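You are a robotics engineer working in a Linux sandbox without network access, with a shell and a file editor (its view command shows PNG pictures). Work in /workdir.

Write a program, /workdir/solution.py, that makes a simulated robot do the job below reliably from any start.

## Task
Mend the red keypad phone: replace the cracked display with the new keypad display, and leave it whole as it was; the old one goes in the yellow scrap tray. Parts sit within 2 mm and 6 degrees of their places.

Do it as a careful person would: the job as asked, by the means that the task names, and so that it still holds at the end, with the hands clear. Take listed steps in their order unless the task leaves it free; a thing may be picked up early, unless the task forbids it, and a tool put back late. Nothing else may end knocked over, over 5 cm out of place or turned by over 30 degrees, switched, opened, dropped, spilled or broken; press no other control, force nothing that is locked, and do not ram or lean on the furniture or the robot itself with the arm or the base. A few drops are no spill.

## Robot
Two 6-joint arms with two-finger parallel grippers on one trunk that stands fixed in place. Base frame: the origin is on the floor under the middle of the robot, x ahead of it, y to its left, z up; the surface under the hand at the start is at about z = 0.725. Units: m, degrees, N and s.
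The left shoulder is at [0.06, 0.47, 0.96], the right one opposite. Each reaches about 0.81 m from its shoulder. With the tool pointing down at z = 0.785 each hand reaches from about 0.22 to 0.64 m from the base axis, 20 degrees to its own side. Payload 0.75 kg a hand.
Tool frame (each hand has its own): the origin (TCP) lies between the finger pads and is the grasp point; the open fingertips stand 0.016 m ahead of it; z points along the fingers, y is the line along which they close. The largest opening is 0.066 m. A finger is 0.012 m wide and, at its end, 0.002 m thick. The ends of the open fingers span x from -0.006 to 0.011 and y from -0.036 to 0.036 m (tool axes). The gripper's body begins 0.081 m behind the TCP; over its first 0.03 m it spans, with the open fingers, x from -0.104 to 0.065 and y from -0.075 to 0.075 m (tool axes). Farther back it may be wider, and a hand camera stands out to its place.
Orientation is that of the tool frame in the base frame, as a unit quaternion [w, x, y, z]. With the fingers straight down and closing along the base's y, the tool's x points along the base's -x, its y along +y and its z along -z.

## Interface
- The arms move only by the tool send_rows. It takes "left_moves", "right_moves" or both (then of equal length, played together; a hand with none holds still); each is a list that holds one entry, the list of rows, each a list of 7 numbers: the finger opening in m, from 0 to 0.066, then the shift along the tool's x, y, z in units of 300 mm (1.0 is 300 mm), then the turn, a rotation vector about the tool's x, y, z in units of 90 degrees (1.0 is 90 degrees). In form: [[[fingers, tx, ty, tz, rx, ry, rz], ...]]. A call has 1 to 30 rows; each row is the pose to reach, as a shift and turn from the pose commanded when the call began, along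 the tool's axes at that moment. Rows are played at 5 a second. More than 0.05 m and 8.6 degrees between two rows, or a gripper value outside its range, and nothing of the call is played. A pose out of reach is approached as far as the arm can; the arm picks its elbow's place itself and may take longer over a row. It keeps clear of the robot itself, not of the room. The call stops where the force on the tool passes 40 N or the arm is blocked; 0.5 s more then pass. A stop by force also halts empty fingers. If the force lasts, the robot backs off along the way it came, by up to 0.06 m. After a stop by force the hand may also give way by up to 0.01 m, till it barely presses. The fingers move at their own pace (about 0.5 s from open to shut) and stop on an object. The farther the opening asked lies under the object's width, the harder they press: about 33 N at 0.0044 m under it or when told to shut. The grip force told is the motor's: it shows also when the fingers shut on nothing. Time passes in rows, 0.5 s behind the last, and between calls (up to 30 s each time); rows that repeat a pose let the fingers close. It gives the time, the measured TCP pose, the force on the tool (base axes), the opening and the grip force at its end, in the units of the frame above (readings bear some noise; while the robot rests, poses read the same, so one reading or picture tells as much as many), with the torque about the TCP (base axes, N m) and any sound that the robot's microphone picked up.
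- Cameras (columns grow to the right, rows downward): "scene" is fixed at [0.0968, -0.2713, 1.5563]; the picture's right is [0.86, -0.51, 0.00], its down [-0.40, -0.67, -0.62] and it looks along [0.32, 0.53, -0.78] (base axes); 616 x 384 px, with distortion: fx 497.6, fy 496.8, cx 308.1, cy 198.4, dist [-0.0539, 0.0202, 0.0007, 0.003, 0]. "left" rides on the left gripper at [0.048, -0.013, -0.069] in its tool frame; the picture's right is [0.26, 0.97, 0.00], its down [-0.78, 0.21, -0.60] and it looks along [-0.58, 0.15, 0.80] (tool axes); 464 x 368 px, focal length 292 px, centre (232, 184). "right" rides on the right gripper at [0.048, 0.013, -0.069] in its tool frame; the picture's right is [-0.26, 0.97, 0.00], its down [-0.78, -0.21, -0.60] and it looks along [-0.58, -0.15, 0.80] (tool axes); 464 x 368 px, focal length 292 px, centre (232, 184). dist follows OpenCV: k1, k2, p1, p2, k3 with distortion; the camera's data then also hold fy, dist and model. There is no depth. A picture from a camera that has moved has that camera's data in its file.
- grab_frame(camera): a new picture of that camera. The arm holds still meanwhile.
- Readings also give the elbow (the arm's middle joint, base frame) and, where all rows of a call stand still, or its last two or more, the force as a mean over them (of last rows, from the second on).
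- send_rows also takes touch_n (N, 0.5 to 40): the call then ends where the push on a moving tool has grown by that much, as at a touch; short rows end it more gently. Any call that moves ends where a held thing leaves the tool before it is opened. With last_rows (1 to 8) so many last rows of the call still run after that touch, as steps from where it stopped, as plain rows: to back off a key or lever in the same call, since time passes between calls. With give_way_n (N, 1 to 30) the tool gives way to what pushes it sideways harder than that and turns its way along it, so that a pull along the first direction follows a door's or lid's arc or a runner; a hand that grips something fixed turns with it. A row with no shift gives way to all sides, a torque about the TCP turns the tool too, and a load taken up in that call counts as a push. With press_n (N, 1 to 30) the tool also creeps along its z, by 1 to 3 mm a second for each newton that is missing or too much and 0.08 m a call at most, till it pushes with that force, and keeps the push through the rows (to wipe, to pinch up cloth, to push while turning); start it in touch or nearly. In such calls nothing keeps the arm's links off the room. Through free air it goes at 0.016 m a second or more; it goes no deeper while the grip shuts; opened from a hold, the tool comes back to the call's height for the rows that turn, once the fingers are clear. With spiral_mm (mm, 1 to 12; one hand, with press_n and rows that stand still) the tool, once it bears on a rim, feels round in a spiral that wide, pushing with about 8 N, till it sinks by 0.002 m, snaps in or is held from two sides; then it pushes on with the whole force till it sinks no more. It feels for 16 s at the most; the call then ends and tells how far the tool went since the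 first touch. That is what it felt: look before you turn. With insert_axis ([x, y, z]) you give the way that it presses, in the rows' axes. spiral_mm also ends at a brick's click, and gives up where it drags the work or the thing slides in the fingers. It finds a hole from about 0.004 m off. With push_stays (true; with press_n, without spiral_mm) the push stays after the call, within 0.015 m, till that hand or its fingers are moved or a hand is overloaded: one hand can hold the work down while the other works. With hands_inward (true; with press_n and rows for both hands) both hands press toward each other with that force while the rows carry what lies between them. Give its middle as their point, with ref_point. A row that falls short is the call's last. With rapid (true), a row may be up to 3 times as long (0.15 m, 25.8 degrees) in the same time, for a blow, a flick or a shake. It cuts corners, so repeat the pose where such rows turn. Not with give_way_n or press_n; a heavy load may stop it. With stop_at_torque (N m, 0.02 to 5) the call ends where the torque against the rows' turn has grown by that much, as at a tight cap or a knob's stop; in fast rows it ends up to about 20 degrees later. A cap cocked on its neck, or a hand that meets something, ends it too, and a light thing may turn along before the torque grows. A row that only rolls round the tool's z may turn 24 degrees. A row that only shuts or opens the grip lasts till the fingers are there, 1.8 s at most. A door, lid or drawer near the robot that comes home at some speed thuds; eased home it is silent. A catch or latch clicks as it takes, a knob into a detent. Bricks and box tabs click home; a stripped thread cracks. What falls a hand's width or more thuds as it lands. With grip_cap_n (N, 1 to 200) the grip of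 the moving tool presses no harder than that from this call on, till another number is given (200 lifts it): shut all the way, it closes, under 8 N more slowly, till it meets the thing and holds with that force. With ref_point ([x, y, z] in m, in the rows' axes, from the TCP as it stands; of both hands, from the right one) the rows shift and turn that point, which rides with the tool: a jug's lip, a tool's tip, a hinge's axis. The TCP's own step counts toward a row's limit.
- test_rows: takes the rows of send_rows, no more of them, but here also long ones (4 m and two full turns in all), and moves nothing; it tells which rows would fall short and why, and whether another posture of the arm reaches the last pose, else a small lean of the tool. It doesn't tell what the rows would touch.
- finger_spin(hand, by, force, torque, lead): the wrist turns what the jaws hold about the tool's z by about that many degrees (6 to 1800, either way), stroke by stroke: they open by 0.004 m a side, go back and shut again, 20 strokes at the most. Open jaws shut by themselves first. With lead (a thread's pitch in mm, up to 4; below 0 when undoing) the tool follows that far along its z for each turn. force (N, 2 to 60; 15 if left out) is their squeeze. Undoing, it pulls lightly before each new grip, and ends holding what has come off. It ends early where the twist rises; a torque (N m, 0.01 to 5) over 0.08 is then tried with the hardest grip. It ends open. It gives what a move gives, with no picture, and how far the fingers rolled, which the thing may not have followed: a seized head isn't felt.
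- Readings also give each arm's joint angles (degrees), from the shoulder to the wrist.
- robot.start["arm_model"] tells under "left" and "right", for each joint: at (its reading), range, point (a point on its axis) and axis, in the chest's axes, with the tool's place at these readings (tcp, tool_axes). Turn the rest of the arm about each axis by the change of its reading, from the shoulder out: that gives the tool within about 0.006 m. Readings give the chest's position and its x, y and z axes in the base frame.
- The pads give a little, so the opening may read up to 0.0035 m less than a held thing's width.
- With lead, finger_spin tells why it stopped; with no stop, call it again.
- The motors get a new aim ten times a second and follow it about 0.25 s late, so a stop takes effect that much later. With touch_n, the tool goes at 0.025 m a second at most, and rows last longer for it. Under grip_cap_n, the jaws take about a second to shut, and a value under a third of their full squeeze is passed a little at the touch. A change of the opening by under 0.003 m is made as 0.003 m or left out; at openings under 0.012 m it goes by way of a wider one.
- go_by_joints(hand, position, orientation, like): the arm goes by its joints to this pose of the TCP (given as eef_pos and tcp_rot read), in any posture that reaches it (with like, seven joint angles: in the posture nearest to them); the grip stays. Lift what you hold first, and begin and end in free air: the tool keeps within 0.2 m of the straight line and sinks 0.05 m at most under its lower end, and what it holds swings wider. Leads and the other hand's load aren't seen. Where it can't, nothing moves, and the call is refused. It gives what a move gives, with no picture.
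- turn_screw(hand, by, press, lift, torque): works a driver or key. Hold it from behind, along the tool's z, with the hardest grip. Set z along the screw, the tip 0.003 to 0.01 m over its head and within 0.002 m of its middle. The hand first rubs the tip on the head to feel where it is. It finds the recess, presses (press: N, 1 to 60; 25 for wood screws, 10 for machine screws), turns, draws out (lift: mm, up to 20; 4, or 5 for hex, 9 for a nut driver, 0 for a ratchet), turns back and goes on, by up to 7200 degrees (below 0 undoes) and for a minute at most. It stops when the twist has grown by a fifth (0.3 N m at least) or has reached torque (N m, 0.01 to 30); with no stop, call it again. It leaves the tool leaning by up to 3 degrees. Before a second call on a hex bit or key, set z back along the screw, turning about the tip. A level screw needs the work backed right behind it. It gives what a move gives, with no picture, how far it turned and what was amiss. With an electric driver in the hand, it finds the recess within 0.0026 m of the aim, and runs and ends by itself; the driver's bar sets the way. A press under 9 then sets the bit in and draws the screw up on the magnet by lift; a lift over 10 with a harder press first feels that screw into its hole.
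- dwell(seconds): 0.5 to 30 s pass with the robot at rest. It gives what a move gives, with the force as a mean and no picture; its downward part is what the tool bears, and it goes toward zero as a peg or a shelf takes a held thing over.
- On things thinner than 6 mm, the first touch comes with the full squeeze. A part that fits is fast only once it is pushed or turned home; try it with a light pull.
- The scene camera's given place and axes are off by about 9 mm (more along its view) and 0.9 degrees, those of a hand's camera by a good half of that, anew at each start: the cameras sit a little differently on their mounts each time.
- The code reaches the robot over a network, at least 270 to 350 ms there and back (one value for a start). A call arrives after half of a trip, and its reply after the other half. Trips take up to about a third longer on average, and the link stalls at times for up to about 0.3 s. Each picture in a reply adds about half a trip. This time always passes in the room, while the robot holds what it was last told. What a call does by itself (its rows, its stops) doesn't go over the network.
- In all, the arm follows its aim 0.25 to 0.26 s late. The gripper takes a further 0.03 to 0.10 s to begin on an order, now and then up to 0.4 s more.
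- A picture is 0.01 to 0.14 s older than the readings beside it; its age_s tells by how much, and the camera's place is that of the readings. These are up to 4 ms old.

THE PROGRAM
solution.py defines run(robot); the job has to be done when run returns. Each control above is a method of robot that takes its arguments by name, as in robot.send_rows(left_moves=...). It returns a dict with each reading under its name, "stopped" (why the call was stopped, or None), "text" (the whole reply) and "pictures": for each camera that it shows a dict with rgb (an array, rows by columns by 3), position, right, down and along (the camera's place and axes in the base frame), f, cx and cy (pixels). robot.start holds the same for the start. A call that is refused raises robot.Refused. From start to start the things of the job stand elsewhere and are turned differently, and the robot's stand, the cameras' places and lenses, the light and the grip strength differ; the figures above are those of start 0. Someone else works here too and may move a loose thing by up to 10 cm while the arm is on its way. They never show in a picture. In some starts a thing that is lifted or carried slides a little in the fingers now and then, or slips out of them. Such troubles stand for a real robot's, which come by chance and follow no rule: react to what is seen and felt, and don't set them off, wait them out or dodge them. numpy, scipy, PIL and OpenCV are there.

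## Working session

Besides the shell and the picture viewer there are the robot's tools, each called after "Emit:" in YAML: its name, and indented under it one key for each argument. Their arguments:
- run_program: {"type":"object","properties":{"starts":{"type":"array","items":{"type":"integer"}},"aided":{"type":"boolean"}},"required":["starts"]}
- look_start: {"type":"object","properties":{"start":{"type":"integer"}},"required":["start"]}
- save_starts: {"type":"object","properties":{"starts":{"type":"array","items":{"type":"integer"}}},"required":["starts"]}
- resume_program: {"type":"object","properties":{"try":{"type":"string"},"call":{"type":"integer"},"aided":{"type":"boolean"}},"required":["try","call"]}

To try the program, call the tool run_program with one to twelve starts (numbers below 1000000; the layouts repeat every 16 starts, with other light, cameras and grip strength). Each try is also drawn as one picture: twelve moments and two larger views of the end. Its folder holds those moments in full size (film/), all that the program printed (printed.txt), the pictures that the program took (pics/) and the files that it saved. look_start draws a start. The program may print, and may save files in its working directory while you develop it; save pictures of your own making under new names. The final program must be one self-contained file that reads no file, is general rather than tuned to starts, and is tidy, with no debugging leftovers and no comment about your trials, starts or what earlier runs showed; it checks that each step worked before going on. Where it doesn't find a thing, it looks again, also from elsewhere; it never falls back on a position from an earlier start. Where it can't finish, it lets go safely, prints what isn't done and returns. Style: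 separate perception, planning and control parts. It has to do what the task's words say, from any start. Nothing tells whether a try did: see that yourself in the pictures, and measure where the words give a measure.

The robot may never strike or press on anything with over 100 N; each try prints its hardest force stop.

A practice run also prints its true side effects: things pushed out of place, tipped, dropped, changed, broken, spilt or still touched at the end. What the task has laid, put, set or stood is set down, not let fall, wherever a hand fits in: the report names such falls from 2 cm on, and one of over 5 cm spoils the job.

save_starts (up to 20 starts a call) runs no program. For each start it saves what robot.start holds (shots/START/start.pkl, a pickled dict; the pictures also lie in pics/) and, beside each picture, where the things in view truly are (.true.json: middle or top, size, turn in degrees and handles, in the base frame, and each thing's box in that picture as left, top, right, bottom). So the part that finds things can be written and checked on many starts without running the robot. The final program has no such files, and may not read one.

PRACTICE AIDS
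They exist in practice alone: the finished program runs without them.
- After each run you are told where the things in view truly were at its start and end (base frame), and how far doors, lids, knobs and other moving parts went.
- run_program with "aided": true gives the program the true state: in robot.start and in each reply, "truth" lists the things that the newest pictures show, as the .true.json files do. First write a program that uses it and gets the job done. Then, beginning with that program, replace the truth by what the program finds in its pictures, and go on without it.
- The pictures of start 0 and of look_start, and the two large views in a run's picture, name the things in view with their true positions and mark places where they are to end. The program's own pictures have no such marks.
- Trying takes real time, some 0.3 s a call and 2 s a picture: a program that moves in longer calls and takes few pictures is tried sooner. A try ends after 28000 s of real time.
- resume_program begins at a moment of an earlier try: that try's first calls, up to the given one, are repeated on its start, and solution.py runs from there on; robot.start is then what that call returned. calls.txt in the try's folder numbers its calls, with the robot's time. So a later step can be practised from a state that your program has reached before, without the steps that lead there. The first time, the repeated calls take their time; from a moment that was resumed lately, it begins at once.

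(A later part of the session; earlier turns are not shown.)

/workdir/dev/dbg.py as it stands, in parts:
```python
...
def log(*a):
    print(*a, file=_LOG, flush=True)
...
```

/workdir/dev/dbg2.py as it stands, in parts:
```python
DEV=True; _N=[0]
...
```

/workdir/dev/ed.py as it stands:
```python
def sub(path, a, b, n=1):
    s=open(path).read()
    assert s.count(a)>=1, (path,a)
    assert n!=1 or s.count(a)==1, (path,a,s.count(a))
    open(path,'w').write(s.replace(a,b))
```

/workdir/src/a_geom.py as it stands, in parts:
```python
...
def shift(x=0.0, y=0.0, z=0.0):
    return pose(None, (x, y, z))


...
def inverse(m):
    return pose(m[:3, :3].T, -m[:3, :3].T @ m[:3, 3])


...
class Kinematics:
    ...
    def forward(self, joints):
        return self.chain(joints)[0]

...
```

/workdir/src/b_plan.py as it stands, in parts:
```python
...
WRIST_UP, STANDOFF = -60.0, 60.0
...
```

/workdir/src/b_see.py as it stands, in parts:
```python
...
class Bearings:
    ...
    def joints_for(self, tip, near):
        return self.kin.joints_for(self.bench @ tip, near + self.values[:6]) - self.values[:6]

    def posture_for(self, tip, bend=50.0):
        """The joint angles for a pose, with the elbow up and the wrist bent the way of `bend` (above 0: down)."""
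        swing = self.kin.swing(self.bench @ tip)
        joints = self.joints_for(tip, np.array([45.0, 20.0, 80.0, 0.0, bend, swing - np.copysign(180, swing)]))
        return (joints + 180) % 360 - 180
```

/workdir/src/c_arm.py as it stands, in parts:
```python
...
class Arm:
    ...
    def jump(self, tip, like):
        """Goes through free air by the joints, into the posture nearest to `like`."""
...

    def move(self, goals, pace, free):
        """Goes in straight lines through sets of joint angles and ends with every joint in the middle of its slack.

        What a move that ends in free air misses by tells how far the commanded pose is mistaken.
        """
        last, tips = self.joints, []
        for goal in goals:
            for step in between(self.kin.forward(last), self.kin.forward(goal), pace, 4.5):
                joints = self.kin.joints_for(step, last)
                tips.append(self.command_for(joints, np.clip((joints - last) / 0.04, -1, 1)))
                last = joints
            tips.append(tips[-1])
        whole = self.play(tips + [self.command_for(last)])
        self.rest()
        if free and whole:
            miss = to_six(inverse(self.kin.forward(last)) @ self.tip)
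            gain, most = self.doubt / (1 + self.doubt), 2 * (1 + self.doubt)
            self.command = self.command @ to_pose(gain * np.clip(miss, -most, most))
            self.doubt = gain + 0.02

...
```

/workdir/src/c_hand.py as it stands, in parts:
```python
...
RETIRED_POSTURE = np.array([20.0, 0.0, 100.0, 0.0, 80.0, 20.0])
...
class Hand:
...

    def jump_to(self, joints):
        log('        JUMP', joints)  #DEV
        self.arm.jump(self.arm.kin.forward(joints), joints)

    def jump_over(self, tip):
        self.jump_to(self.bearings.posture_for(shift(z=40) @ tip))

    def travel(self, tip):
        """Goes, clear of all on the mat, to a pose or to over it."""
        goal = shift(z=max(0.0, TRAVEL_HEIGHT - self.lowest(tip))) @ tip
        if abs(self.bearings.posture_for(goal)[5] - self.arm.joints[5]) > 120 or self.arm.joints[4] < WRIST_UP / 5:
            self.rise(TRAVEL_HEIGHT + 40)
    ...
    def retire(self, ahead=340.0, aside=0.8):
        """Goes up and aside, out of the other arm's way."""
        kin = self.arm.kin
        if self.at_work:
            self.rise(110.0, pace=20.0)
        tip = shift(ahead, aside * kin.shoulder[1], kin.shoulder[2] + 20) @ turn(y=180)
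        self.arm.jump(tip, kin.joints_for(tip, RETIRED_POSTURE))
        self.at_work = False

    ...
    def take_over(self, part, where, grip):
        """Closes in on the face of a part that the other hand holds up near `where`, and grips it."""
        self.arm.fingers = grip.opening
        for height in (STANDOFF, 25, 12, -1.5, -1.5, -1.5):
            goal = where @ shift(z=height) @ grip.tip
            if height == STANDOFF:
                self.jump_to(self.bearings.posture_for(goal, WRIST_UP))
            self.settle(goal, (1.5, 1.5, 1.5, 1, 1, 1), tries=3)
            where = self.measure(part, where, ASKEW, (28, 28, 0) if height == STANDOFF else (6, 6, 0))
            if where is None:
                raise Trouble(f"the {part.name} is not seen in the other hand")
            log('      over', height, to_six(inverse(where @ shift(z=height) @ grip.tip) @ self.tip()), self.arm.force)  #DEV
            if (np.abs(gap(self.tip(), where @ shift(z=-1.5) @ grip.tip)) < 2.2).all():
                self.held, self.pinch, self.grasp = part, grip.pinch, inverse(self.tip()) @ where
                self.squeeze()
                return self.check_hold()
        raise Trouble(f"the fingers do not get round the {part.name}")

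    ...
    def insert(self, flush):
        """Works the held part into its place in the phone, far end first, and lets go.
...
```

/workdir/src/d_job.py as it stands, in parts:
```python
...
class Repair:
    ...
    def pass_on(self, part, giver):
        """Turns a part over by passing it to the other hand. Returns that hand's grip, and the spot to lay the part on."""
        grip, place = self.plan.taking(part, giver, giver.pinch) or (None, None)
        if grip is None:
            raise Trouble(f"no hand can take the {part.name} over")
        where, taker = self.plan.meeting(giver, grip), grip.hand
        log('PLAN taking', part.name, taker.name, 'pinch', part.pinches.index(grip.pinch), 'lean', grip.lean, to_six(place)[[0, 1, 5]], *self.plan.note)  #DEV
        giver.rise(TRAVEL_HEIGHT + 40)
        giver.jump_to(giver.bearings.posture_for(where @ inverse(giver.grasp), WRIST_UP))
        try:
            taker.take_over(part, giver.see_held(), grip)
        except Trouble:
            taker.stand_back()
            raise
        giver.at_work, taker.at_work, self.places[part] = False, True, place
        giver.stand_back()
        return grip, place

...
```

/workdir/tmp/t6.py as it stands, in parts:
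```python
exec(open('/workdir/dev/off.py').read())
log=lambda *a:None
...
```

```bash
cd /workdir; cat src/b_parts.py src/a_geom.py
```

```text
# The shapes of the things, in mm. Those of the phone's parts are given as they sit on the bench.

VICE = rectangle(-79.88, 79.88, 41.87, 11.45, BLUE_ON_GREEN, radius=6.3, spacing=2.0)
JAWS = rectangle(-68.4, 68.4, 17.0, 23.35, STEEL_ON_BLUE, radius=1.0)
BODY_HALF, BODY_FLANK = 23.85, 24.8
BODY = rectangle(-55.55, 55.55, BODY_HALF, 27.05, GREEN, radius=7.0, spacing=2.0)
LEDGES = ((41.9, 11.5), (BODY_HALF, 27.5))  # y and z of the edges on which a fallen part may lean
ASKEW = (5, 5, 6, 12, 12, 6)


def vice_edges(eye, phone_top=36.0):
    """The vice, as far as the phone in it leaves it in sight."""
    vice = VICE.silhouette(eye, 0.0).not_behind(eye, (-58, -26, 19), (58, 26, 36))
    jaws = JAWS.where((np.abs(JAWS.points[:, 0]) > 58) & ~JAWS.faces(eye))
    return vice.not_behind(eye, (-70, -19, 12), (70, 19, 25)) + jaws.not_behind(eye, (-56.5, -25, 19), (56.5, 25, phone_top))


def bench_edges(eye):
    """The vice with the phone's body in it."""
    body = BODY.where(np.abs(BODY.points[:, 1]) > 18).silhouette(eye, 20.0)
    return vice_edges(eye, 29.0) + body.not_behind(eye, (-52, -21, 28), (50, 21, 34))


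def patch(x0, x1, half_width, y=0.0):
    """The low and the high corner of a level rectangle."""
    return np.array([(x0, y - half_width), (x1, y + half_width)], float)


def covers(area, points, margin):
    return ((points[..., :2] > area[0] - margin) & (points[..., :2] < area[1] + margin)).all(-1)


class Solid:
    """A block that stands on a patch, perhaps with upright holes through it."""

    def __init__(self, area, top, holes=()):
        self.area, self.top, self.holes = area, top, holes

    def clearance(self, points, margin):
        """How high each point stands over it; infinite for those that are more than `margin` beside it."""
        over = covers(self.area, points, margin)
        for hole in self.holes:
            over &= ~covers(hole, points, -margin)
        return np.where(over, points[..., 2] - self.top, np.inf)


class Thing:
    """A loose thing. Its `face`, and its `back` if that is known, show as an upright outline and some marks.

    Its own frame lies under its middle. A thin `tab` may stand out from its near end (below 0) or its far end.
    """

    def __init__(self, name, middle, bottom, size, face, back=(), holes=(), tab=0.0):
        self.name, self.size, self.tab = name, np.array(size, float), tab
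        self.seat, self.over = shift(middle, 0.0, bottom), shift(z=size[2]) @ turn(x=180)
        self.face, self.back = ([edges.moved(inverse(self.seat)) for edges in side] for side in (face, back))
        self.corners = block(-size[0] / 2, size[0] / 2, size[1] / 2, 0.0, size[2])
        self.solid = Solid(patch(-size[0] / 2, size[0] / 2, size[1] / 2), size[2], [hole - (middle, 0) for hole in holes])

    def upright(self, where):
        """The pose in which it would fill the same room face up."""
        return where @ self.over if face_down(where) else where

    def side_toward(self, eye):
        return self.back if self.back and eye[2] < 0 else self.face

    def edges(self, eye):
        outline, marks = self.side_toward(eye)
        return outline.silhouette(eye, 0.0) + marks

    def plain_edges(self, eye):
        """The edges as they show on a ground of any colour."""
        outline, marks = self.side_toward(eye)
        return outline.silhouette(eye, 0.0).untinted() + (marks.untinted() if self.solid.holes else marks)


class Pinch:
    """A place to grip: the fingers close along the y of `frame` on something `width` wide, less a `tab` that they may miss."""

    def __init__(self, frame, width, tab=0.0):
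        self.frame, self.width, self.tab = frame, width, tab
        self.spots = apply(frame, [(0, -width / 2, 0), (0, width / 2, 0)])[:, :2]

    def distance(self, other):
        """How near the fingers of two hands come that grip here and at `other`."""
        return np.linalg.norm(self.spots[:, None] - other.spots, axis=2).min()


class Part(Thing):
    """A part of the phone.

    The fingers' lowest corner grips it `foot` above its underside, on sides that are `flank` high; where those are
    not free, they grip it lengthwise or by one of its `bars`. It goes into a pocket (`slide` 1) or over a step (-1)
    that is `depth` high. One that snaps home is pressed at `rails` to either side.
    """

    def __init__(self, *shape, foot, flank, slide, depth, tilt, rails=None, bars=(), **looks):
        super().__init__(*shape, **looks)
        self.foot, self.flank, self.slide, self.depth, self.tilt, self.rails = foot, flank, slide, depth, tilt, rails
        length, width, _ = self.size
        across = [Pinch(shift(share * length), width) for share in (0, -0.15, 0.15, -0.3, 0.3)]
        lengthwise = Pinch(shift(self.tab / 2) @ turn(z=90), length + abs(self.tab), abs(self.tab))
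        self.pinches = [pinch for pinch in (*across, lengthwise, *bars) if pinch.width < WIDE_OPEN]
        self.back_pinches = [Pinch(self.over @ pinch.frame, pinch.width, pinch.tab) for pinch in self.pinches]

    def pinches_at(self, where):
        return self.back_pinches if face_down(where) else self.pinches


def display(name):
    tab = rectangle(-4.1, 0.5, 7.0, 28.8, -GREEN, radius=0.8, spacing=0.8, sides=(0, 1, 2))
    outline = off_tab(rectangle(0.9, 47.1, 18.1, 31.6, -GREEN, spacing=2.0), 8)
    screen, plate = rectangle(4.6, 44.65, 15.87, 31.75, BRIGHT), rectangle(1.9, 46.1, 17.1, 28.0, BRIGHT, spacing=1.0)
    return Part(name, 24.0, 26.9, (46, 36, 4.9), (outline, screen + tab), back=(plate, tab), tab=-5.0,
                foot=2.3, flank=4.9, slide=1, depth=1.45, tilt=3.0)


def bezel():
    marks = (rectangle(4.36, 44.9, 15.9, 32.2, -STEEL)
             + rectangle(-6.9, -2.0, 10.1, 29.6, STEEL, radius=0.8, spacing=0.8, sides=(0, 1, 2)))
    side = off_tab(rectangle(-1.75, 49.85, 20.8, 32.7, STEEL), 11), marks
    bars = [Pinch(shift(x, y), 4.9) for x in (0, -8, 8) for y in (-18.35, 18.35)] + [Pinch(shift(23.4) @ turn(z=90), 4.9)]
    return Part("bezel", 24.0, 29.0, (51.6, 41.6, 3.7), side, back=side, holes=[patch(4.4, 44.9, 15.9)], tab=-5.1,
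                foot=0.3, flank=3.7, slide=-1, depth=2.8, tilt=3.0, rails=18.4, bars=bars)


def keys():
    outline = rectangle(-50.6, -6.0, 19.0, 33.0, RED, sides=(0, 1, 2))
    return Part("keypad with the key board", -29.5, 26.9, (43, 38, 9.1), (outline, KEY_MARKS), tab=5.2,
                foot=2.1, flank=4.1, slide=1, depth=1.45, tilt=3.0)


def cover():
    windows = ((3.7, 45.1, 16.4), (-47.3, -7.6, 16.9))
    far, near = (rectangle(*window, 35.2, -RED, radius=2.0, spacing=1.8) for window in windows)
    side = rectangle(-55.8, 55.8, 23.9, 35.2, RED, radius=7.2, spacing=1.8), far + near
    return Part("cover", 0.0, 27.0, (111.8, 48, 8.2), side, back=side, holes=[patch(*window) for window in windows],
                foot=2.5, flank=8.2, slide=-1, depth=1.35, tilt=2.0, rails=20.3, bars=[Pinch(shift(-2.0) @ turn(z=90), 11.3)])


def off_tab(outline, half_width):
    """An outline without the stretch where a tab stands out from its near end."""
    return outline.where((outline.outward[:, 0] > -0.5) | (np.abs(outline.points[:, 1]) > half_width))


KEY_MARKS = (rectangle(-19.75, -9.17, 5.05, 36.0, RED, y=-10.7) + rectangle(-19.75, -9.17, 5.05, 35.9, GREEN, y=10.7)
             + rectangle(-46.3, -22.0, 15.7, 36.1, BRIGHT, sides=(0, 1, 2)))
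COVER, KEYS, BEZEL = cover(), keys(), bezel()
OLD_DISPLAY, NEW_DISPLAY = display("cracked display"), display("new display")
DISPLAYS = {OLD_DISPLAY, NEW_DISPLAY}
TRAY_RIM = rectangle(-55, 55, 42.5, 22.0, YELLOW, radius=8.0)
TRAY = Thing("scrap tray", 0.0, 0.0, (110, 85, 22), (TRAY_RIM, TRAY_RIM.where(slice(0))), holes=[patch(-52, 52, 39.5)])


def phone_edges(eye):
    """The closed phone in its vice."""
    cover_edges = COVER.edges(eye - COVER.seat[:3, 3]).moved(COVER.seat)
    return vice_edges(eye) + cover_edges + KEY_MARKS


def tilted_starts(m):
    return [m @ turn(x, y) for x, y in ((0, 0), (14, 0), (-14, 0), (28, 0), (-28, 0), (0, 14), (0, -14))]


def find_near(view, thing, guess, sigma, spans):
    """The match of a thing within `spans` of `guess` (camera frame), or None. It may have tilted, or lie on anything."""
    def attempt(model, start, sigma):
        return view.fit(model, start, sigma, (6, 4, 3, 3), start=view.scan(model, start, spans, 1.0))

    match = attempt(thing.edges, guess, sigma)
    for starts, loose, margin in (([guess], sigma, 0.03), (tilted_starts(guess), ASKEW, 0.1)):
        if match.share < 0.8:
            rival = max((attempt(model, start, loose) for model in (thing.edges, thing.plain_edges) for start in starts),
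                        key=lambda rival: rival.whole)
            if rival.whole > match.whole + margin:
                log('      RIVAL %.2f %.2f -> %.2f %.2f' % (match.share, match.whole, rival.share, rival.whole), to_six(inverse(match.pose) @ rival.pose)); view.fit(thing.plain_edges, rival.pose, (0.1,) * 6, (3,)); view.fits = view.fits[-1:]  #DEV
                match = rival
            else: view.fits = view.fits[:1]  #DEV
    return match if match.good() else None


def display_colours(view, where, z):
    """The colours in the middle of a display at `where` (camera frame), and which of them are in sight."""
    pixels = view.project(apply(where, np.stack(np.meshgrid(np.arange(-15.5, 16), np.arange(-11.5, 12), [z]), -1)[:, :, 0]))
    return view.sample(view.image, pixels), view.sample(view.hidden, pixels, cv2.INTER_NEAREST) == 0


def shows_white_back(view, where):
    colours, clear = display_colours(view, where, 0.0)
    return clear.sum() > 200 and np.percentile(colours[clear].min(1), 5) > 1.2 * np.median(view.image[view.hidden == 0])


def shows_cracks(view, where):
    """Whether the screen of a display is cracked all over; None if no grey screen shows there."""
    colours, clear = display_colours(view, where, 4.9)
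    shade, red, green = colours.mean(2), colours[clear, 0], colours[clear, 1]
    rough = np.abs(shade - cv2.medianBlur(shade, 5)) / np.median(shade)
    quarters = [np.s_[i:i + 12, j:j + 16] for i in (0, 12) for j in (0, 16)]
    means = [rough[quarter][clear[quarter]].mean() for quarter in quarters if clear[quarter].sum() > 100]
    if len(means) < 2 or np.percentile(np.abs(red - green) / (red + green + 40), 90) > 0.16:
        return None
    return min(means) > 0.03


def sightings(view, model, frames, sigma):
    """Good matches of a model in the planes of these frames (camera frame), each given with its span."""
    peaks = sorted((peak for frame, span in frames for peak in view.sweep(model, frame, span, 2.0)), key=lambda peak: -peak[1])
    starts = [start for start, score in peaks[:12] if score > 0.33]
    if sigma is ASKEW:
        starts = [m for start in starts for m in tilted_starts(start)]
    matches = [view.fit(model, start, sigma, (6, 4, 3, 3)) for start in starts]
    return [match for match in matches if match.good(0.65) and match.whole > 0.5]


def spot(view, bench, thing, point, others):
    """The pose of a thing that a picture shows round `point` on the bench (camera frame), or None.

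    It is first taken to lie flat, then to lean on something, either way up. What lies at the places of the `others`
    is not taken for it.
    """
    def may_show(match):
        return thing not in DISPLAYS or not face_down(inverse(bench) @ match.pose) or shows_white_back(view, match.pose)

    def is_it(match):
        where = inverse(bench) @ match.pose
        return (-9 < apply(where, thing.corners)[:, 2].min() < 42
                and not any(apart(thing.upright(where), other) < 8 for other in others)
                and not any(rival.whole > match.whole and apart(rival.pose, match.pose) < 20 for rival in matches)
                and (thing not in DISPLAYS or face_down(where) or shows_cracks(view, match.pose) == (thing is OLD_DISPLAY)))

    flat, leaning = [(bench @ shift(*point, 3), 150)], []
    if abs(point[1]) < 110:
        flat += [(bench @ shift(z=28), 60), (bench @ shift(z=12), 80)]
        leaning = [(bench @ shift(0, side * y, z) @ turn(x=-side * tilt), 56)
                   for side in (-1, 1) for y, z in LEDGES for tilt in (22, 38, 54)]
    searches = [(flat, (5, 5, 6, 2, 2, 5)), (flat + leaning, ASKEW)]
    if thing is TRAY:
        searches = [([(bench @ shift(*point), 150)], (5, 5, 1.5, 2, 2, 5))]
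    matches, best = [], None
    for frames, sigma in searches:
        sides = [frames] + [[(frame @ thing.over, span) for frame, span in frames]] * bool(thing.back)
        for model in (thing.edges, thing.plain_edges):
            matches += [match for side in sides for match in sightings(view, model, side, sigma) if may_show(match)]
            best = max(filter(is_it, matches), key=lambda match: match.whole, default=None)
            log('   spot', view.name, thing.name, model.__name__, sigma is ASKEW, len(matches), best and (to_six(inverse(bench) @ best.pose).round(), '%.2f %.2f' % (best.share, best.whole))); view.fits = []  #DEV
            if best: view.fit(model, best.pose, (0.1,) * 6, (3,))  #DEV
            if best and best.share > 0.82:
                return inverse(bench) @ best.pose
    return inverse(bench) @ best.pose if best else None
"""Replaces the cracked display of a keypad phone that sits in a vice.

Cover, keypad and bezel are taken off and laid on the mat, the cracked display goes in the scrap tray, the new one
in the phone, and the other parts go back in reverse order. Every thing is found by fitting its edges to the hand
cameras' pictures; the vice, seen the same way, tells where the fingers truly are.

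Lengths are in mm, angles in degrees, poses are 4 x 4 matrices. The bench's frame lies on the mat under the
phone's middle, with x toward the display ("far") and z up.
"""
import functools
import itertools

import cv2
import numpy as np
from scipy.spatial.transform import Rotation


# ---------------------------------------------------------------- geometry

def pose(rotation=None, position=(0.0, 0.0, 0.0)):
    m = np.eye(4)
    if rotation is not None:
        m[:3, :3] = rotation
    m[:3, 3] = position
    return m


def shift(x=0.0, y=0.0, z=0.0):
    return pose(None, (x, y, z))


def rotation_of(vector):
    return cv2.Rodrigues(np.array(vector, float))[0]


def vector_of(rotation):
    return Rotation.from_matrix(rotation).as_rotvec()


def turn(x=0.0, y=0.0, z=0.0):
    """A pure turn, given as a rotation vector in degrees."""
    return pose(rotation_of(np.radians([x, y, z])))


def inverse(m):
    return pose(m[:3, :3].T, -m[:3, :3].T @ m[:3, 3])


def to_pose(six):
    """Shift (mm) and rotation vector (degrees) as a pose."""
    return pose(rotation_of(np.radians(six[3:])), six[:3])


def to_six(m):
    return np.r_[m[:3, 3], np.degrees(vector_of(m[:3, :3]))]


def gap(a, b):
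    """How far pose `a` is shifted (mm) and turned (degrees) from `b`, along the axes in which both are given."""
    return np.r_[a[:3, 3] - b[:3, 3], np.degrees(vector_of(a[:3, :3] @ b[:3, :3].T))]


def apart(a, b):
    return np.linalg.norm((a - b)[:3, 3])


def offset(m, six):
    """The pose whose gap from `m` is `six`."""
    return pose(rotation_of(np.radians(six[3:])) @ m[:3, :3], m[:3, 3] + six[:3])


def between(a, b, most_shift, most_turn):
    """Poses in even steps from after `a` up to `b`."""
    way = to_six(inverse(a) @ b)
    count = int(max(np.linalg.norm(way[:3]) / most_shift, np.linalg.norm(way[3:]) / most_turn)) + 1
    return [a @ to_pose(way * (k + 1) / count) for k in range(count)]


def apply(m, points):
    return np.asarray(points, float) @ m[:3, :3].T + m[:3, 3]


def square_up(matrix):
    u, _, vt = np.linalg.svd(matrix)
    return u @ vt


def unit(v):
    return v / (np.linalg.norm(v, axis=-1, keepdims=True) + 1e-12)


def heading(m):
    return np.degrees(np.arctan2(m[1, 0], m[0, 0]))


def slant(m):
    """How far (degrees) a thing is from lying flat, whichever way up."""
    return np.degrees(np.arccos(min(abs(m[2, 2]), 1.0)))


def face_down(m):
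    return bool(m[2, 2] < 0)


def level(m):
    return pose(None, m[:3, 3]) @ turn(z=heading(m)) @ turn(x=180 * face_down(m))


def least_squares(residuals, x, rounds=6):
    x = np.array(x, float)
    for _ in range(rounds):
        r = residuals(x)
        jac = np.array([(residuals(x + 1e-4 * e) - r) / 1e-4 for e in np.eye(len(x))]).T
        step = np.linalg.lstsq(jac, -r, rcond=None)[0]
        x += step
        if np.abs(step).max() < 1e-3:
            break
    return x


TIP = shift(3.4, 0.0, 16.0)
FINGER_HALF, FINGER_THICK, WIDE_OPEN = 4.86, 2.25, 66.0


class Kinematics:
    """Pose of the point between the fingertips for six joint angles (degrees), and back."""

    def __init__(self, start, hand):
        model = start["arm_model"][hand]
        self.moving = [i for i, axis in enumerate(model["axis"]) if np.linalg.norm(axis) > 0.5]
        chest = np.array(start["chest position"])
        self.rest = np.array(model["at"])[self.moving]
        self.range = np.array(model["range"])[self.moving]
        self.points = (np.array(model["point"])[self.moving] + chest) * 1000
        self.axes = unit(np.array(model["axis"])[self.moving])
        self.tip = pose(square_up(np.array(model["tool_axes"]).T), (model["tcp"] + chest) * 1000) @ TIP
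        self.shoulder = self.points[1]
        self.wrist = apply(inverse(self.tip), self.points[4])
        self.span = np.linalg.norm(self.points[2] - self.shoulder) + np.linalg.norm(self.points[4] - self.points[2])

    def chain(self, joints):
        """The fingertips' pose, and each joint's axis and a point on it."""
        m, axes, points = np.eye(4), [], []
        for axis, point, angle in zip(self.axes, self.points, np.radians(joints - self.rest)):
            axes.append(m[:3, :3] @ axis)
            points.append(apply(m, point))
            r = rotation_of(axis * angle)
            m = m @ pose(r, point - r @ point)
        return m @ self.tip, np.array(axes), np.array(points)

    def forward(self, joints):
        return self.chain(joints)[0]

    def joints_for(self, target, near):
        joints = np.array(near, float)
        for _ in range(60):
            m, axes, points = self.chain(joints)
            miss = gap(target, m)
            if np.abs(miss).max() < 1e-4:
                break
            jac = np.vstack([np.radians(np.cross(axes, m[:3, 3] - points)).T, axes.T])
            step = np.linalg.solve(jac.T @ jac + 1e-4 * np.eye(6), jac.T @ miss)
            joints += step * min(1.0, 12.0 / np.abs(step).max())
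        return joints

    def torques(self, joints, force):
        """The joints' torques (N m) for a force (N) at the fingertips."""
        tip, axes, points = self.chain(joints)
        return (axes * np.cross(tip[:3, 3] - points, force)).sum(1) / 1000

    def loads(self, joints):
        """How much of the arm's own weight (kg m) each joint bears."""
        tip, axes, points = self.chain(joints)
        masses = ((0.7, points[2], 2), (0.8, points[4], 4), (1.0, apply(tip, (0, 0, -130)), 6))
        return sum((np.arange(6) < borne_by) * (axes * np.cross(place - points, (0, 0, -mass))).sum(1)
                   for mass, place, borne_by in masses) / 1000

    def spare_reach(self, target):
        return self.span - np.linalg.norm(apply(target, self.wrist) - self.shoulder)

    def swing(self, target):
        """How far (degrees) the camera's side of the hand is turned outward from pointing away from the shoulder."""
        away = target[:2, 3] - self.shoulder[:2]
        outward = np.sign(self.shoulder[1]) * (away[0] * target[1, 0] - away[1] * target[0, 0])
        return np.degrees(np.arctan2(outward, away @ target[:2, 0]))
```

```bash
cd /workdir; cat src/b_see.py | sed -n 200,290p; cat dev/m0.py; cat dev/res.sh; cat dev/build.sh; cat tmp/m_x.py; cat runs/078_start55/log.txt | tail -40
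```

```text
        scores = (np.tanh(drop / 25) * (self.sample(self.hidden, pixels, cv2.INTER_NEAREST) == 0)).mean(1)
        return guess @ shift(*shifts[scores.argmax()])

    def sweep(self, model, frame, span, cell, count=4):
        """Likely poses, with their scores, of a thing that lies turned any way within `span` of the origin of `frame`."""
        size, border = 2 * int(span / cell) + 1, int(100 / cell)
        axis = (np.arange(size + 2 * border) - size // 2 - border) * cell
        grid = np.stack(np.meshgrid(axis, axis, [0.0], indexing="ij"), -1)[:, :, 0]
        blurred = cv2.GaussianBlur(self.image, (0, 0), 0.5 * cell * self.focal / np.linalg.norm(frame[:3, 3]))
        blurred[self.hidden > 0] = np.nan

        @functools.lru_cache(None)
        def plan(z, tint):
            colours = self.sample(blurred, self.project(apply(frame, grid + (0, 0, z))))
            return colours @ np.float32(tint) / 20 if any(tint) else colours / 60

        def beside(point, tint):
            i, j = np.round(point[:2] / cell).astype(int) + border
            return plan(2 * round(point[2] / 2), tuple(tint))[i:i + size, j:j + size]

        yaws = np.arange(0, 360, 6)
        scores = np.zeros((len(yaws), size, size), np.float32)
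        for score, yaw in zip(scores, yaws):
            edges = model(inverse(frame @ turn(z=yaw))[:3, 3]).moved(turn(z=yaw))
            edges = edges.where(np.linspace(0, len(edges.points) - 1, 70).astype(int))
            for point, out, tint in zip(edges.points, 1.2 * cell * edges.outward, edges.tint):
                drop = beside(point - out, tint) - beside(point + out, tint)
                drop = drop if tint.any() else np.linalg.norm(drop, axis=2)
                score += np.where(np.isnan(drop), 0, np.clip(drop, -1, 1)) / 70
        likely = []
        for _ in range(count):
            k, i, j = np.unravel_index(scores.argmax(), scores.shape)
            likely.append((frame @ shift(axis[i + border], axis[j + border]) @ turn(z=yaws[k]), scores[k, i, j]))
            scores[np.arange(k - 5, k + 6) % len(yaws), max(i - 5, 0):i + 6, max(j - 5, 0):j + 6] = -1
        return likely


def find_mount(view, nominal, opening):
    """Pose of the fingertips in the camera's frame, from the fingers' own outline."""
    edges = finger_edges(opening)
    start = view.scan(lambda eye: edges, nominal, (14, 12, 16), 1.5, 3.0)
    return view.fit(lambda eye: edges, nominal, (6, 6, 8, 0.4, 0.4, 0.4), (10, 6, 4, 3, 3), start=start)


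class Bearings:
    """Where the fingertips truly are on the bench (origin: on the mat under the phone's middle).

    The joints read wrong by nearly constant angles. These and the bench's place are fitted
    to all sightings of the vice; what the last sighting leaves over is carried along.
    """

    def __init__(self, kin, bench):
        self.kin, self.first = kin, bench
        self.values = np.zeros(12)
        self.bench = bench
        self.sightings = []

    def add(self, joints, tip):
        self.sightings = [s for s in self.sightings if np.abs(s[0] - joints).max() > 3][-14:] + [(joints, tip)]
        loose = np.array([1.2, 1.0, 1.0, 1.0, 3.0, 3.0, 20, 20, 6, 0.4, 0.4, 4])

        def residuals(x):
            into = inverse(self.first @ to_pose(x[6:]))
            misses = [to_six(inverse(t) @ into @ self.kin.forward(q + x[:6])) / (0.8, 0.8, 0.8, 0.2, 0.2, 0.2)
                      for q, t in self.sightings]
            return np.r_[np.concatenate(misses), x / loose]

        self.values = least_squares(residuals, self.values, 3)
        self.bench = self.kin.forward(joints + self.values[:6]) @ inverse(tip)

    def follow(self, moved):
        """Takes the bench's frame along with a vice that has moved."""
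        self.first, self.bench = self.first @ to_pose(self.values[6:]) @ moved, self.bench @ moved
        self.values[6:] = 0
        self.sightings = [(joints, inverse(moved) @ tip) for joints, tip in self.sightings]

    def tip(self, joints):
        return inverse(self.bench) @ self.kin.forward(joints + self.values[:6])

    def joints_for(self, tip, near):
        return self.kin.joints_for(self.bench @ tip, near + self.values[:6]) - self.values[:6]

    def posture_for(self, tip, bend=50.0):
        """The joint angles for a pose, with the elbow up and the wrist bent the way of `bend` (above 0: down)."""
        swing = self.kin.swing(self.bench @ tip)
        joints = self.joints_for(tip, np.array([45.0, 20.0, 80.0, 0.0, bend, swing - np.copysign(180, swing)]))
        return (joints + 180) % 360 - 180

#!/bin/sh
# dev/res.sh RUN K [N]: build a program that resumes at step K of RUN (and does only N steps)
cd /workdir
echo "RESUME='/workdir/runs/$1/s$2.state'; STOP_AFTER=${3:-0}" > tmp/m_res.py
dev/build.sh tmp/m_res.py; grep "^STEP $2 " runs/$1/log.txt
#!/bin/sh
cd /workdir; cat src/a_geom.py src/b_see.py src/b_parts.py src/b_plan.py src/c_arm.py src/c_hand.py src/d_job.py dev/dbg.py dev/dbg2.py $1 > solution.py; python3 -m py_compile solution.py
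RESUME='/workdir/runs/077_start55/s8.state'
def run(robot):
    robot=Robot(robot); J=dev_resume(robot); h=J.hands[0]; h.arm.take_reading(robot.start)
    q0=h.arm.joints; log('q0',q0,h.arm.opening)
    for q1 in ([42.2,41.08,106.55,-41.53,-81.76,-38.31],):
        q1=np.array(q1)
        for u in np.linspace(0,1,9)[1:]:
            try: h.jump_to(q0+(q1-q0)*u); log('  ok',h.arm.joints,h.arm.opening)
            except Trouble as t:
                log('  ',t)
                six=to_six(TIP@inverse(h.arm.command)@h.arm.kin.forward(q0+(q1-q0)*u)@inverse(TIP))
                r=robot.real.test_rows(left_moves=[[[0,*(six[:3]/300).tolist(),*(six[3:]/90).tolist()]]]); log('   test',r['text'][:400])
    for c in ('left','scene'): cv2.imwrite(c+'.png',robot.grab_frame(camera=c)['pictures'][c]['rgb'][:,:,::-1])
q0 [  46.92   28.69   94.96    6.29   44.99 -139.79] 34.8
        JUMP [  46.33   30.24   96.4     0.32   29.14 -127.1 ]
  ok [  46.62   30.76   96.39    0.41   29.64 -127.3 ] 34.8
        JUMP [  45.74   31.79   97.85   -5.66   13.3  -114.42]
  ok [  46.04   32.27   97.84   -5.67   13.95 -114.69] 34.8
        JUMP [  45.15   33.33   99.3   -11.64   -2.54 -101.73]
  ok [  45.55   33.78   99.41   -6.37   -2.21 -107.23] 34.8
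        JUMP [ 44.56  34.88 100.75 -17.62 -18.39 -89.05]
  ok [ 44.95  35.25 100.92 -16.56 -17.72 -90.33] 34.8
        JUMP [ 43.97  36.43 102.2  -23.6  -34.23 -76.36]
  ok [ 44.37  36.82 102.34 -23.56 -33.35 -76.54] 34.8
        JUMP [ 43.38  37.98 103.65 -29.57 -50.07 -63.68]
  ok [ 43.79  38.51 103.68 -29.13 -49.48 -64.42] 34.8
        JUMP [ 42.79  39.53 105.1  -35.55 -65.92 -50.99]
  ok [ 43.16  40.13 105.19 -35.38 -65.71 -51.7 ] 35.1
        JUMP [ 42.2   41.08 106.55 -41.53 -81.76 -38.31]
  ok [ 42.58  41.61 106.57 -41.35 -81.27 -38.77] 35.1
```

```bash
cd /workdir; cat dev/dbg.py; cat dev/m_drop.py; cat tmp/pl4.py; cat dev/sum.sh; cat dev/final.sh
```

```text
import pickle, time, os
np.set_printoptions(precision=2, suppress=True, linewidth=170)
_LOG = open('log.txt','a')
def log(*a):
    print(*a, file=_LOG, flush=True)
def truth(r, name):
    for t in r.get('truth',[]):
        if t['name']==name: return t
def extra(r):
    return [l for l in r['text'].split('\n') if not l.startswith(('stops so far','left_','right_','left joints','right joints','chest','time_s'))]
def overlay(view, fits=None, s=2):
    im=cv2.resize(view.rgb[:,:,::-1],None,fx=s,fy=s,interpolation=cv2.INTER_CUBIC)
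    for edges,m,seen,found,miss in fits or view.fits[-1:]:
        for p,a,b,c in zip(view.project(apply(m,edges.points)),seen,found,miss):
            col=(255,0,0) if not a else (0,0,255) if not b else (0,255,255) if abs(c)>.9 else (255,0,255)
            cv2.circle(im,tuple(np.round((p*s+(s-1)/2)*8).astype(int).tolist()),8,col,-1,shift=3)
    return im
import io, types
class _P(pickle.Pickler):
    def persistent_id(s,o):
        if type(o).__name__=='Robot': return 'ROBOT'
        for k in ('COVER','KEYS','BEZEL','OLD_DISPLAY','NEW_DISPLAY','TRAY'):
            if o is globals().get(k): return 'G:'+k
        if isinstance(o,(type,types.FunctionType)) and globals().get(o.__name__) is o and o.__module__ not in ('builtins',) and not o.__module__.startswith(('numpy','scipy')): return 'G:'+o.__name__
def freeze(o,path):
    with open(path,'wb') as f: _P(f).dump(o)
def thaw(path,robot=None):
    class U(pickle.Unpickler):
        def persistent_load(s,i): return robot if i=='ROBOT' else globals()[i[2:]]
    return U(open(path,'rb')).load()
# stress test: lets the held part fall at a random place of a carry
import random
MOST_TROUBLES=22
_R=random.Random(os.getcwd()); _DROPS={}; _WANT=None
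_travel=Hand.travel; _play=Arm.play
def travel(self,tip):
    if self.held and np.linalg.norm((tip-self.tip())[:2,3])>40:
        key=(self.held.name,np.linalg.norm(self.tip()[:2,3])<50)
        if _DROPS.get(key,0)<1 and sum(_DROPS.values())<MOST_DROPS and _R.random()<CHANCE.get(self.held.name.split()[0],0):
            _DROPS[key]=1; self.rise()
            goal=shift(z=max(0.0,TRAVEL_HEIGHT-self.lowest(tip)))@tip
            if abs(self.bearings.posture_for(goal)[5]-self.arm.joints[5])<=120:
                here=self.tip(); way=np.linalg.norm((goal-here)[:2,3])
                d=_R.uniform(0,way) if _R.random()<0.5 else _R.uniform(15,min(70,way))
                if not key[1]: d=way-d
                self.arm.drop=(d/way,self.pinch.width)
                log('DROP',self.held.name,'at',(here+(goal-here)*d/way)[:3,3])
                self.move(goal)
    _travel(self,tip)
def play(self,tips,**o):
    if getattr(self,'drop',None):
        (f,w),self.drop=self.drop,None
        tips=[self.command]+tips[:-2]; n=len(tips)-1; six=to_six(inverse(tips[0])@tips[-1])
        at=lambda u: tips[0]@to_pose(six*np.clip(u/n,0,1))
        k=int(f*n); ph=f*n-k
        us=[ph+i for i in range(k+3)]
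        back=TIP@inverse(self.command); rows=[]
        for i,u in enumerate(us):
            x=to_six(back@at(u)@inverse(TIP)); rows.append([(min(w+6,66) if i>k else 0)/1000,*(x[:3]/300).tolist(),*(x[3:]/90).tolist()])
        self.call(self.robot.send_rows,**{self.name+'_moves':[rows]}); self.command=at(us[-1]); self.set_fingers(0)
        self.command,self.doubt=self.command_for(self.joints),10.0; self.rest()
        raise Trouble('emulated drop')
    return _play(self,tips,**o)
Hand.travel=travel; Arm.play=play
MOST_DROPS=3
CHANCE=dict(cover=.4,keypad=.5,bezel=.5,cracked=.7,new=.6)
import os,json,glob,sys; os.chdir('/workdir/tmp'); open('log.txt','w').close()
exec(open('/workdir/solution.py').read())
class Fake: Refused=KeyError
rng=np.random.default_rng(1)
def d(p,g): return '%s p%d L%d'%(g.hand.name[0],(p.pinches+p.back_pinches).index(g.pinch)%len(p.pinches),g.lean)
for i in map(int,sys.argv[1:]):
    r=Fake(); r.start=pickle.load(open(f'/workdir/shots/{i}/start.pkl','rb'))
    T=json.load(open(glob.glob(f'/workdir/shots/{i}/pics/*scene.true.json')[0])); T=T if isinstance(T,list) else T['things']; T={t['name']:t for t in T}
    c=np.array(T['phone vice']['centre'])*1000; c[2]=729; J=Repair(r)
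    for h in J.hands: h.bearings=Bearings(h.arm.kin,shift(*c))
    t=T['yellow scrap tray']; J.places[TRAY]=shift(*(np.array(t['centre'][:2])*1000-c[:2]))@turn(z=t['yaw']+90); J.places[NEW_DISPLAY]=shift(0,-95,7)
    J.hands[0].at_work=True
    print(i,c[:2],'view',[J.plan.viewpoint(h,(0,0,0),110) is not None for h in J.hands])
    for p,at in ((COVER,shift(0,80)@turn(z=5)),(KEYS,None),(BEZEL,shift(10,-62,0)@turn(z=10)),(OLD_DISPLAY,shift(45,-64)@turn(z=-15))):
        _BEAT[0]=time.time()
        if at is not None:
            w=at@p.over; t0=time.time()
            J.places[p]=w; plan=J.plan.parking(p,w); out='-'
            if plan:
                g=plan[0]; g.hand.grasp=inverse(g.tip); g2,s=J.plan.taking(p,g.hand,g.pinch); out=d(p,g)+' -> '+d(p,g2)+' (%d,%d)'%tuple(s[:2,3])+J.plan.note[0]+(' on' if (J.plan.scrapping if p is OLD_DISPLAY else J.plan.fitting)(p,s) else ' DEAD')
                try:
                    m=J.plan.meeting(g.hand,g2); out+=' '+J.plan.note[0]+' z %d'%m[2,3]+str(g.hand.bearings.posture_for(m@g.tip,-60).round().astype(int))+str(g2.hand.bearings.posture_for(m@g2.tip,-60).round().astype(int))
                except Trouble as e: out+=' NOMEET'+str(J.plan.note)
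            print('  ',p.name[:7],out,'%.0fs'%(time.time()-t0),flush=True)
        if p is not OLD_DISPLAY: J.places[p]=p.seat; J.places[p]=J.plan.parking(p,p.seat)[1]
#!/bin/sh
# brief account of the last N runs
cd /workdir; date
for d in $(ls -d runs/* | tail -${1:-1}); do echo "== $d"; grep -E "^(STEP|PLAN|DROP|TROUBLE|END|WATCH|Trace|  File|[A-Za-z]*Error)|released|pressed|TEXT" $d/log.txt | grep -v "heard: \(pop\|snap\)'\]" | cut -c1-150; done
#!/bin/sh
# builds the stripped program into $1 (default solution.py)
cd /workdir; out=${1:-solution.py}
cat src/a_geom.py src/b_see.py src/b_parts.py src/b_plan.py src/c_arm.py src/c_hand.py src/d_job.py | grep -v '#DEV' | sed 's/#FINAL //' > $out
python3 -m py_compile $out; python3 -m pyflakes $out 2>/dev/null; wc -l $out
```

```bash
cd /workdir; cat dev/ed.py; cat dev/dbg2.py; cat > tmp/e1.py <<'EOF'
import sys; sys.path.insert(0,'/workdir/dev')
from ed import sub
sub('src/c_arm.py','''    def move(self, goals, pace, free):''','''    def jump_to(self, joints):
        """Goes through free air to these joint angles; in short steps if the wrist has to pass its straight position."""
        start = self.joints
        count = 1 if start[4] * joints[4] > 0 else int(abs(joints[4] - start[4]) / 16) + 1
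        log('        JUMP', joints, count)  #DEV
        for step in np.linspace(start, joints, count + 1)[1:]:
            self.jump(self.kin.forward(step), step)

    def move(self, goals, pace, free):''')
sub('src/c_hand.py','''    def jump_to(self, joints):
        log('        JUMP', joints)  #DEV
        self.arm.jump(self.arm.kin.forward(joints), joints)

    def jump_over(self, tip):
        self.jump_to(self.bearings.posture_for(shift(z=40) @ tip))
''','''    def jump_over(self, tip):
        self.arm.jump_to(self.bearings.posture_for(shift(z=40) @ tip))

    def reach_across(self, tip):
        """Goes to a pose in the air with the wrist bent up, so that the fingers can point at the other hand."""
        self.arm.jump_to(self.bearings.posture_for(tip, WRIST_UP))
''')
sub('src/c_hand.py','''        self.arm.jump(tip, kin.joints_for(tip, RETIRED_POSTURE))''','''        self.arm.jump_to(kin.joints_for(tip, RETIRED_POSTURE))''')
sub('src/c_hand.py','''                self.jump_to(self.bearings.posture_for(goal, WRIST_UP))''','''                self.reach_across(goal)''')
sub('src/d_job.py','''        giver.jump_to(giver.bearings.posture_for(where @ inverse(giver.grasp), WRIST_UP))''','''        giver.reach_across(where @ inverse(giver.grasp))''')
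EOF
python3 tmp/e1.py; dev/res.sh 075_start55 7 1; grep -n "PLAN\|ease\|JUMP" runs/077_start55/log.txt
```

```text
def sub(path, a, b, n=1):
    s=open(path).read()
    assert s.count(a)>=1, (path,a)
    assert n!=1 or s.count(a)==1, (path,a,s.count(a))
    open(path,'w').write(s.replace(a,b))

DEV=True; _N=[0]
def dev_picture(hand):
    r=hand.robot.grab_frame(camera=hand.name); _N[0]+=1; p=r['pictures'][hand.name]; v=View(p); v.name='v%03d'%_N[0]; v.rgb=p['rgb']; v.fits=[]
    v.d=dict(pictures={hand.name:p},truth=r.get('truth',[]),mount=hand.mount,opening=hand.arm.opening,tip=hand.tip(),grasp=hand.grasp,held=hand.held and hand.held.name,time=r.get('time_s'))
    v.hand=hand
    return v
def dev_save(v):
    v.d['tip']=v.hand.tip(); pickle.dump(v.d,open(v.name+'.pkl','wb')); cv2.imwrite(v.name+'.jpg',overlay(v,v.fits or None) if v.fits else v.rgb[:,:,::-1])
import threading
_BEAT=[time.time(),time.time()]
def _watch():
    while True:
        time.sleep(2)
        if time.time()-_BEAT[0]>150 or time.time()-_BEAT[1]>3300: log('WATCHDOG'); os._exit(3)
class Robot:
    """my own counting wrapper; leaves the real object untouched"""
    def __init__(s,real): s.real=real; s.calls=0; s.start=real.start; s.Refused=real.Refused; _BEAT[:]=[time.time()]*2; threading.Thread(target=_watch,daemon=True).start()
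    def _do(s,f,k):
        s.calls+=1; r=f(**k); _BEAT[0]=time.time(); return r
    def send_rows(s,**k): return s._do(s.real.send_rows,k)
    def grab_frame(s,**k): return s._do(s.real.grab_frame,k)
    def go_by_joints(s,**k): return s._do(s.real.go_by_joints,k)
_STEP=[0]; RESUME=None; STOP_AFTER=0
def dev_step(J):
    step,thing,_=J.to_do[0]; k=_STEP[0]; _STEP[0]+=1
    freeze((J,_N[0],k,J.robot.calls),'s%d.state'%k)
    log('STEP',k,step.__name__,thing.name,'call',J.robot.calls,'t',max(h.arm.reply['time_s'] for h in J.hands))
def dev_truth(J):
    h=J.worker()
    if h:
        for t in h.arm.reply.get('truth',[]):
            if any(w in t['name'] for w in ('display','cover','key','tray','vice')): log('      truth',t['name'],t['centre'],t['yaw'],t['tilt'])
def dev_resume(robot):
    if RESUME:
        J,_N[0],_STEP[0],robot.calls=thaw(RESUME,robot)
        J.plan.__dict__.setdefault('snags',[]); J.__dict__.setdefault('searches',0)
        J.plan.__dict__.setdefault('mishaps',[])
        for h in J.hands:
            h.places=J.places
            if h.held and not getattr(h,'pinch',None): h.pinch=h.held.pinches[0]
        if STOP_AFTER: J.to_do=J.to_do[:STOP_AFTER]
        return J
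_TN={'cover':('cover',),'keypad':('grey keypad','key board'),'bezel':('bezel',),'cracked':('cracked',),'new':('new keypad',),'scrap':('scrap tray',)}
def dev_true(view,thing):
    T=view.d['truth']; v=[t for t in T if t['name']=='green repair mat']
    for t in T:
        if v and any(w in t['name'] for w in _TN[thing.name.split()[0]]): log('   TRUE',t['name'],(np.array(t['centre'])-v[0]['centre'])*1000+(0,0,1),'yaw',t['yaw']+90,'tilt',t['tilt'])
STEP 7 fit new display call 145 t 210.3
7:        JUMP [  70.09   47.14   57.    -24.25   41.49 -141.64]
12:        JUMP [  50.79   12.49  107.57  -19.43   49.01 -118.18]
15:PLAN parking new display left pinch 6 lean 12 z 3.6 op 46 [-50. -87.   0.] cost 3.5 spare [162] clear [45] swing [46]
18:PLAN parking new display left pinch 6 lean 6 z 3.7 op 42 [-50. -87.   0.] cost 11.5 spare [174] clear [53] swing [47]
32:PLAN taking new display right pinch 5 lean 18 [-50. -87.   0.] ease 23.2 [   2.16 -175.83  219.91   68.19   18.73  -25.57]
34:        JUMP [ 42.2   41.08 106.55 -41.53 -81.76 -38.31]
58:PLAN parking new display left pinch 6 lean 12 z 3.6 op 46 [-50. -87.   0.] cost 1.7 spare [146] clear [47] swing [45]
61:PLAN parking new display left pinch 6 lean -6 z 4.1 op 46 [-50. -87.   0.] cost 12.7 spare [139] clear [73] swing [44]
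84:PLAN taking new display right pinch 5 lean 18 [-50. -87.   0.] ease 25.8 [   2.16 -175.83  219.91   80.6    47.19  -46.22]
86:        JUMP [ 39.07  37.5  103.47 -56.01 -73.     1.67]
110:PLAN parking new display left pinch 6 lean 12 z 3.6 op 46 [-50. -87.   0.] cost 1.7 spare [146] clear [46] swing [45]
113:PLAN parking new display left pinch 6 lean 18 z 1.9 op 46 [-50. -87.   0.] cost 11.5 spare [196] clear [40] swing [50]
141:PLAN taking new display right pinch 5 lean 18 [-50. -87.   0.] ease 30.3 [   2.16 -175.83  219.91   68.19   18.73  -25.57]
143:        JUMP [ 46.34  36.06 113.52 -28.52 -74.66 -44.23]
166:PLAN parking new display left pinch 6 lean 12 z 3.6 op 46 [-50. -87.   0.] cost 1.7 spare [145] clear [47] swing [45]
169:PLAN parking new display left pinch 6 lean 30 z 2.2 op 42 [-50. -87.   0.] cost 14.3 spare [216] clear [31] swing [53]
175:        JUMP [  70.72   47.3    56.54  -25.11   41.95 -141.46]
178:PLAN parking new display right pinch 11 lean 48 z 1.0 op 61 [ 50. -77.   0.] cost 34.7 spare [46] clear [87] swing [-28]
179:        JUMP [ 56.89  51.82  56.5   18.55  45.8  137.43]
185:        JUMP [  50.79   12.46  107.56  -19.5    49.25 -117.92]
188:PLAN parking new display left pinch 6 lean 30 z 1.4 op 46 [-50. -87.   0.] cost 16.3 spare [214] clear [33] swing [54]
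218:PLAN parking new display left pinch 10 lean 12 z 3.6 op 46 [-50. -87.   0.] cost 6.3 spare [134] clear [61] swing [44]
221:PLAN parking new display left pinch 10 lean 30 z 2.2 op 42 [-50. -87.   0.] cost 19.3 spare [206] clear [47] swing [52]
259:PLAN parking new display left pinch 9 lean 12 z 3.6 op 46 [-50. -87.   0.] cost 6.3 spare [150] clear [37] swing [49]
262:PLAN parking new display left pinch 9 lean -6 z 4.1 op 42 [-50. -87.   0.] cost 17.0 spare [147] clear [62] swing [48]
274:PLAN taking new display right pinch 5 lean 18 [-50. -87.   0.] ease 24.2 [   0.7  -177.71  149.87   69.15   69.42  -69.09]
276:        JUMP [ 40.13  45.77 102.91 -50.22 -76.35  21.23]
299:PLAN parking new display left pinch 6 lean 12 z 3.6 op 46 [-50. -87.   0.] cost 1.7 spare [140] clear [50] swing [47]
302:PLAN parking new display left pinch 6 lean 6 z 4.1 op 46 [-50. -87.   0.] cost 17.3 spare [168] clear [58] swing [49]
314:PLAN taking new display right pinch 5 lean 18 [-50. -87.   0.] ease 22.0 [   0.69 -177.77  219.87   68.31   18.44  -25.93]
316:        JUMP [ 42.61  42.02 105.98 -40.49 -83.02 -38.64]
339:PLAN parking new display left pinch 6 lean 12 z 3.6 op 46 [-50. -87.   0.] cost 1.7 spare [140] clear [50] swing [48]
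342:PLAN parking new display left pinch 6 lean 18 z 3.1 op 46 [-50. -87.   0.] cost 18.2 spare [197] clear [42] swing [53]
354:PLAN taking new display right pinch 5 lean 18 [-50. -87.   0.] ease 32.1 [   0.69 -177.77  219.87   68.31   18.44  -25.93]
356:        JUMP [ 46.16  35.58 113.25 -29.49 -72.94 -42.9 ]
379:PLAN parking new display left pinch 6 lean 12 z 3.6 op 46 [-50. -87.   0.] cost 1.7 spare [141] clear [48] swing [47]
382:PLAN parking new display left pinch 8 lean -6 z 4.1 op 46 [-50. -87.   0.] cost 23.5 spare [134] clear [83] swing [45]
394:PLAN taking new display right pinch 5 lean 18 [-50. -87.   0.] ease 26.1 [   0.69 -177.77  219.87   80.85   46.89  -46.53]
396:        JUMP [ 38.88  38.33 102.64 -56.61 -73.05   1.03]
```

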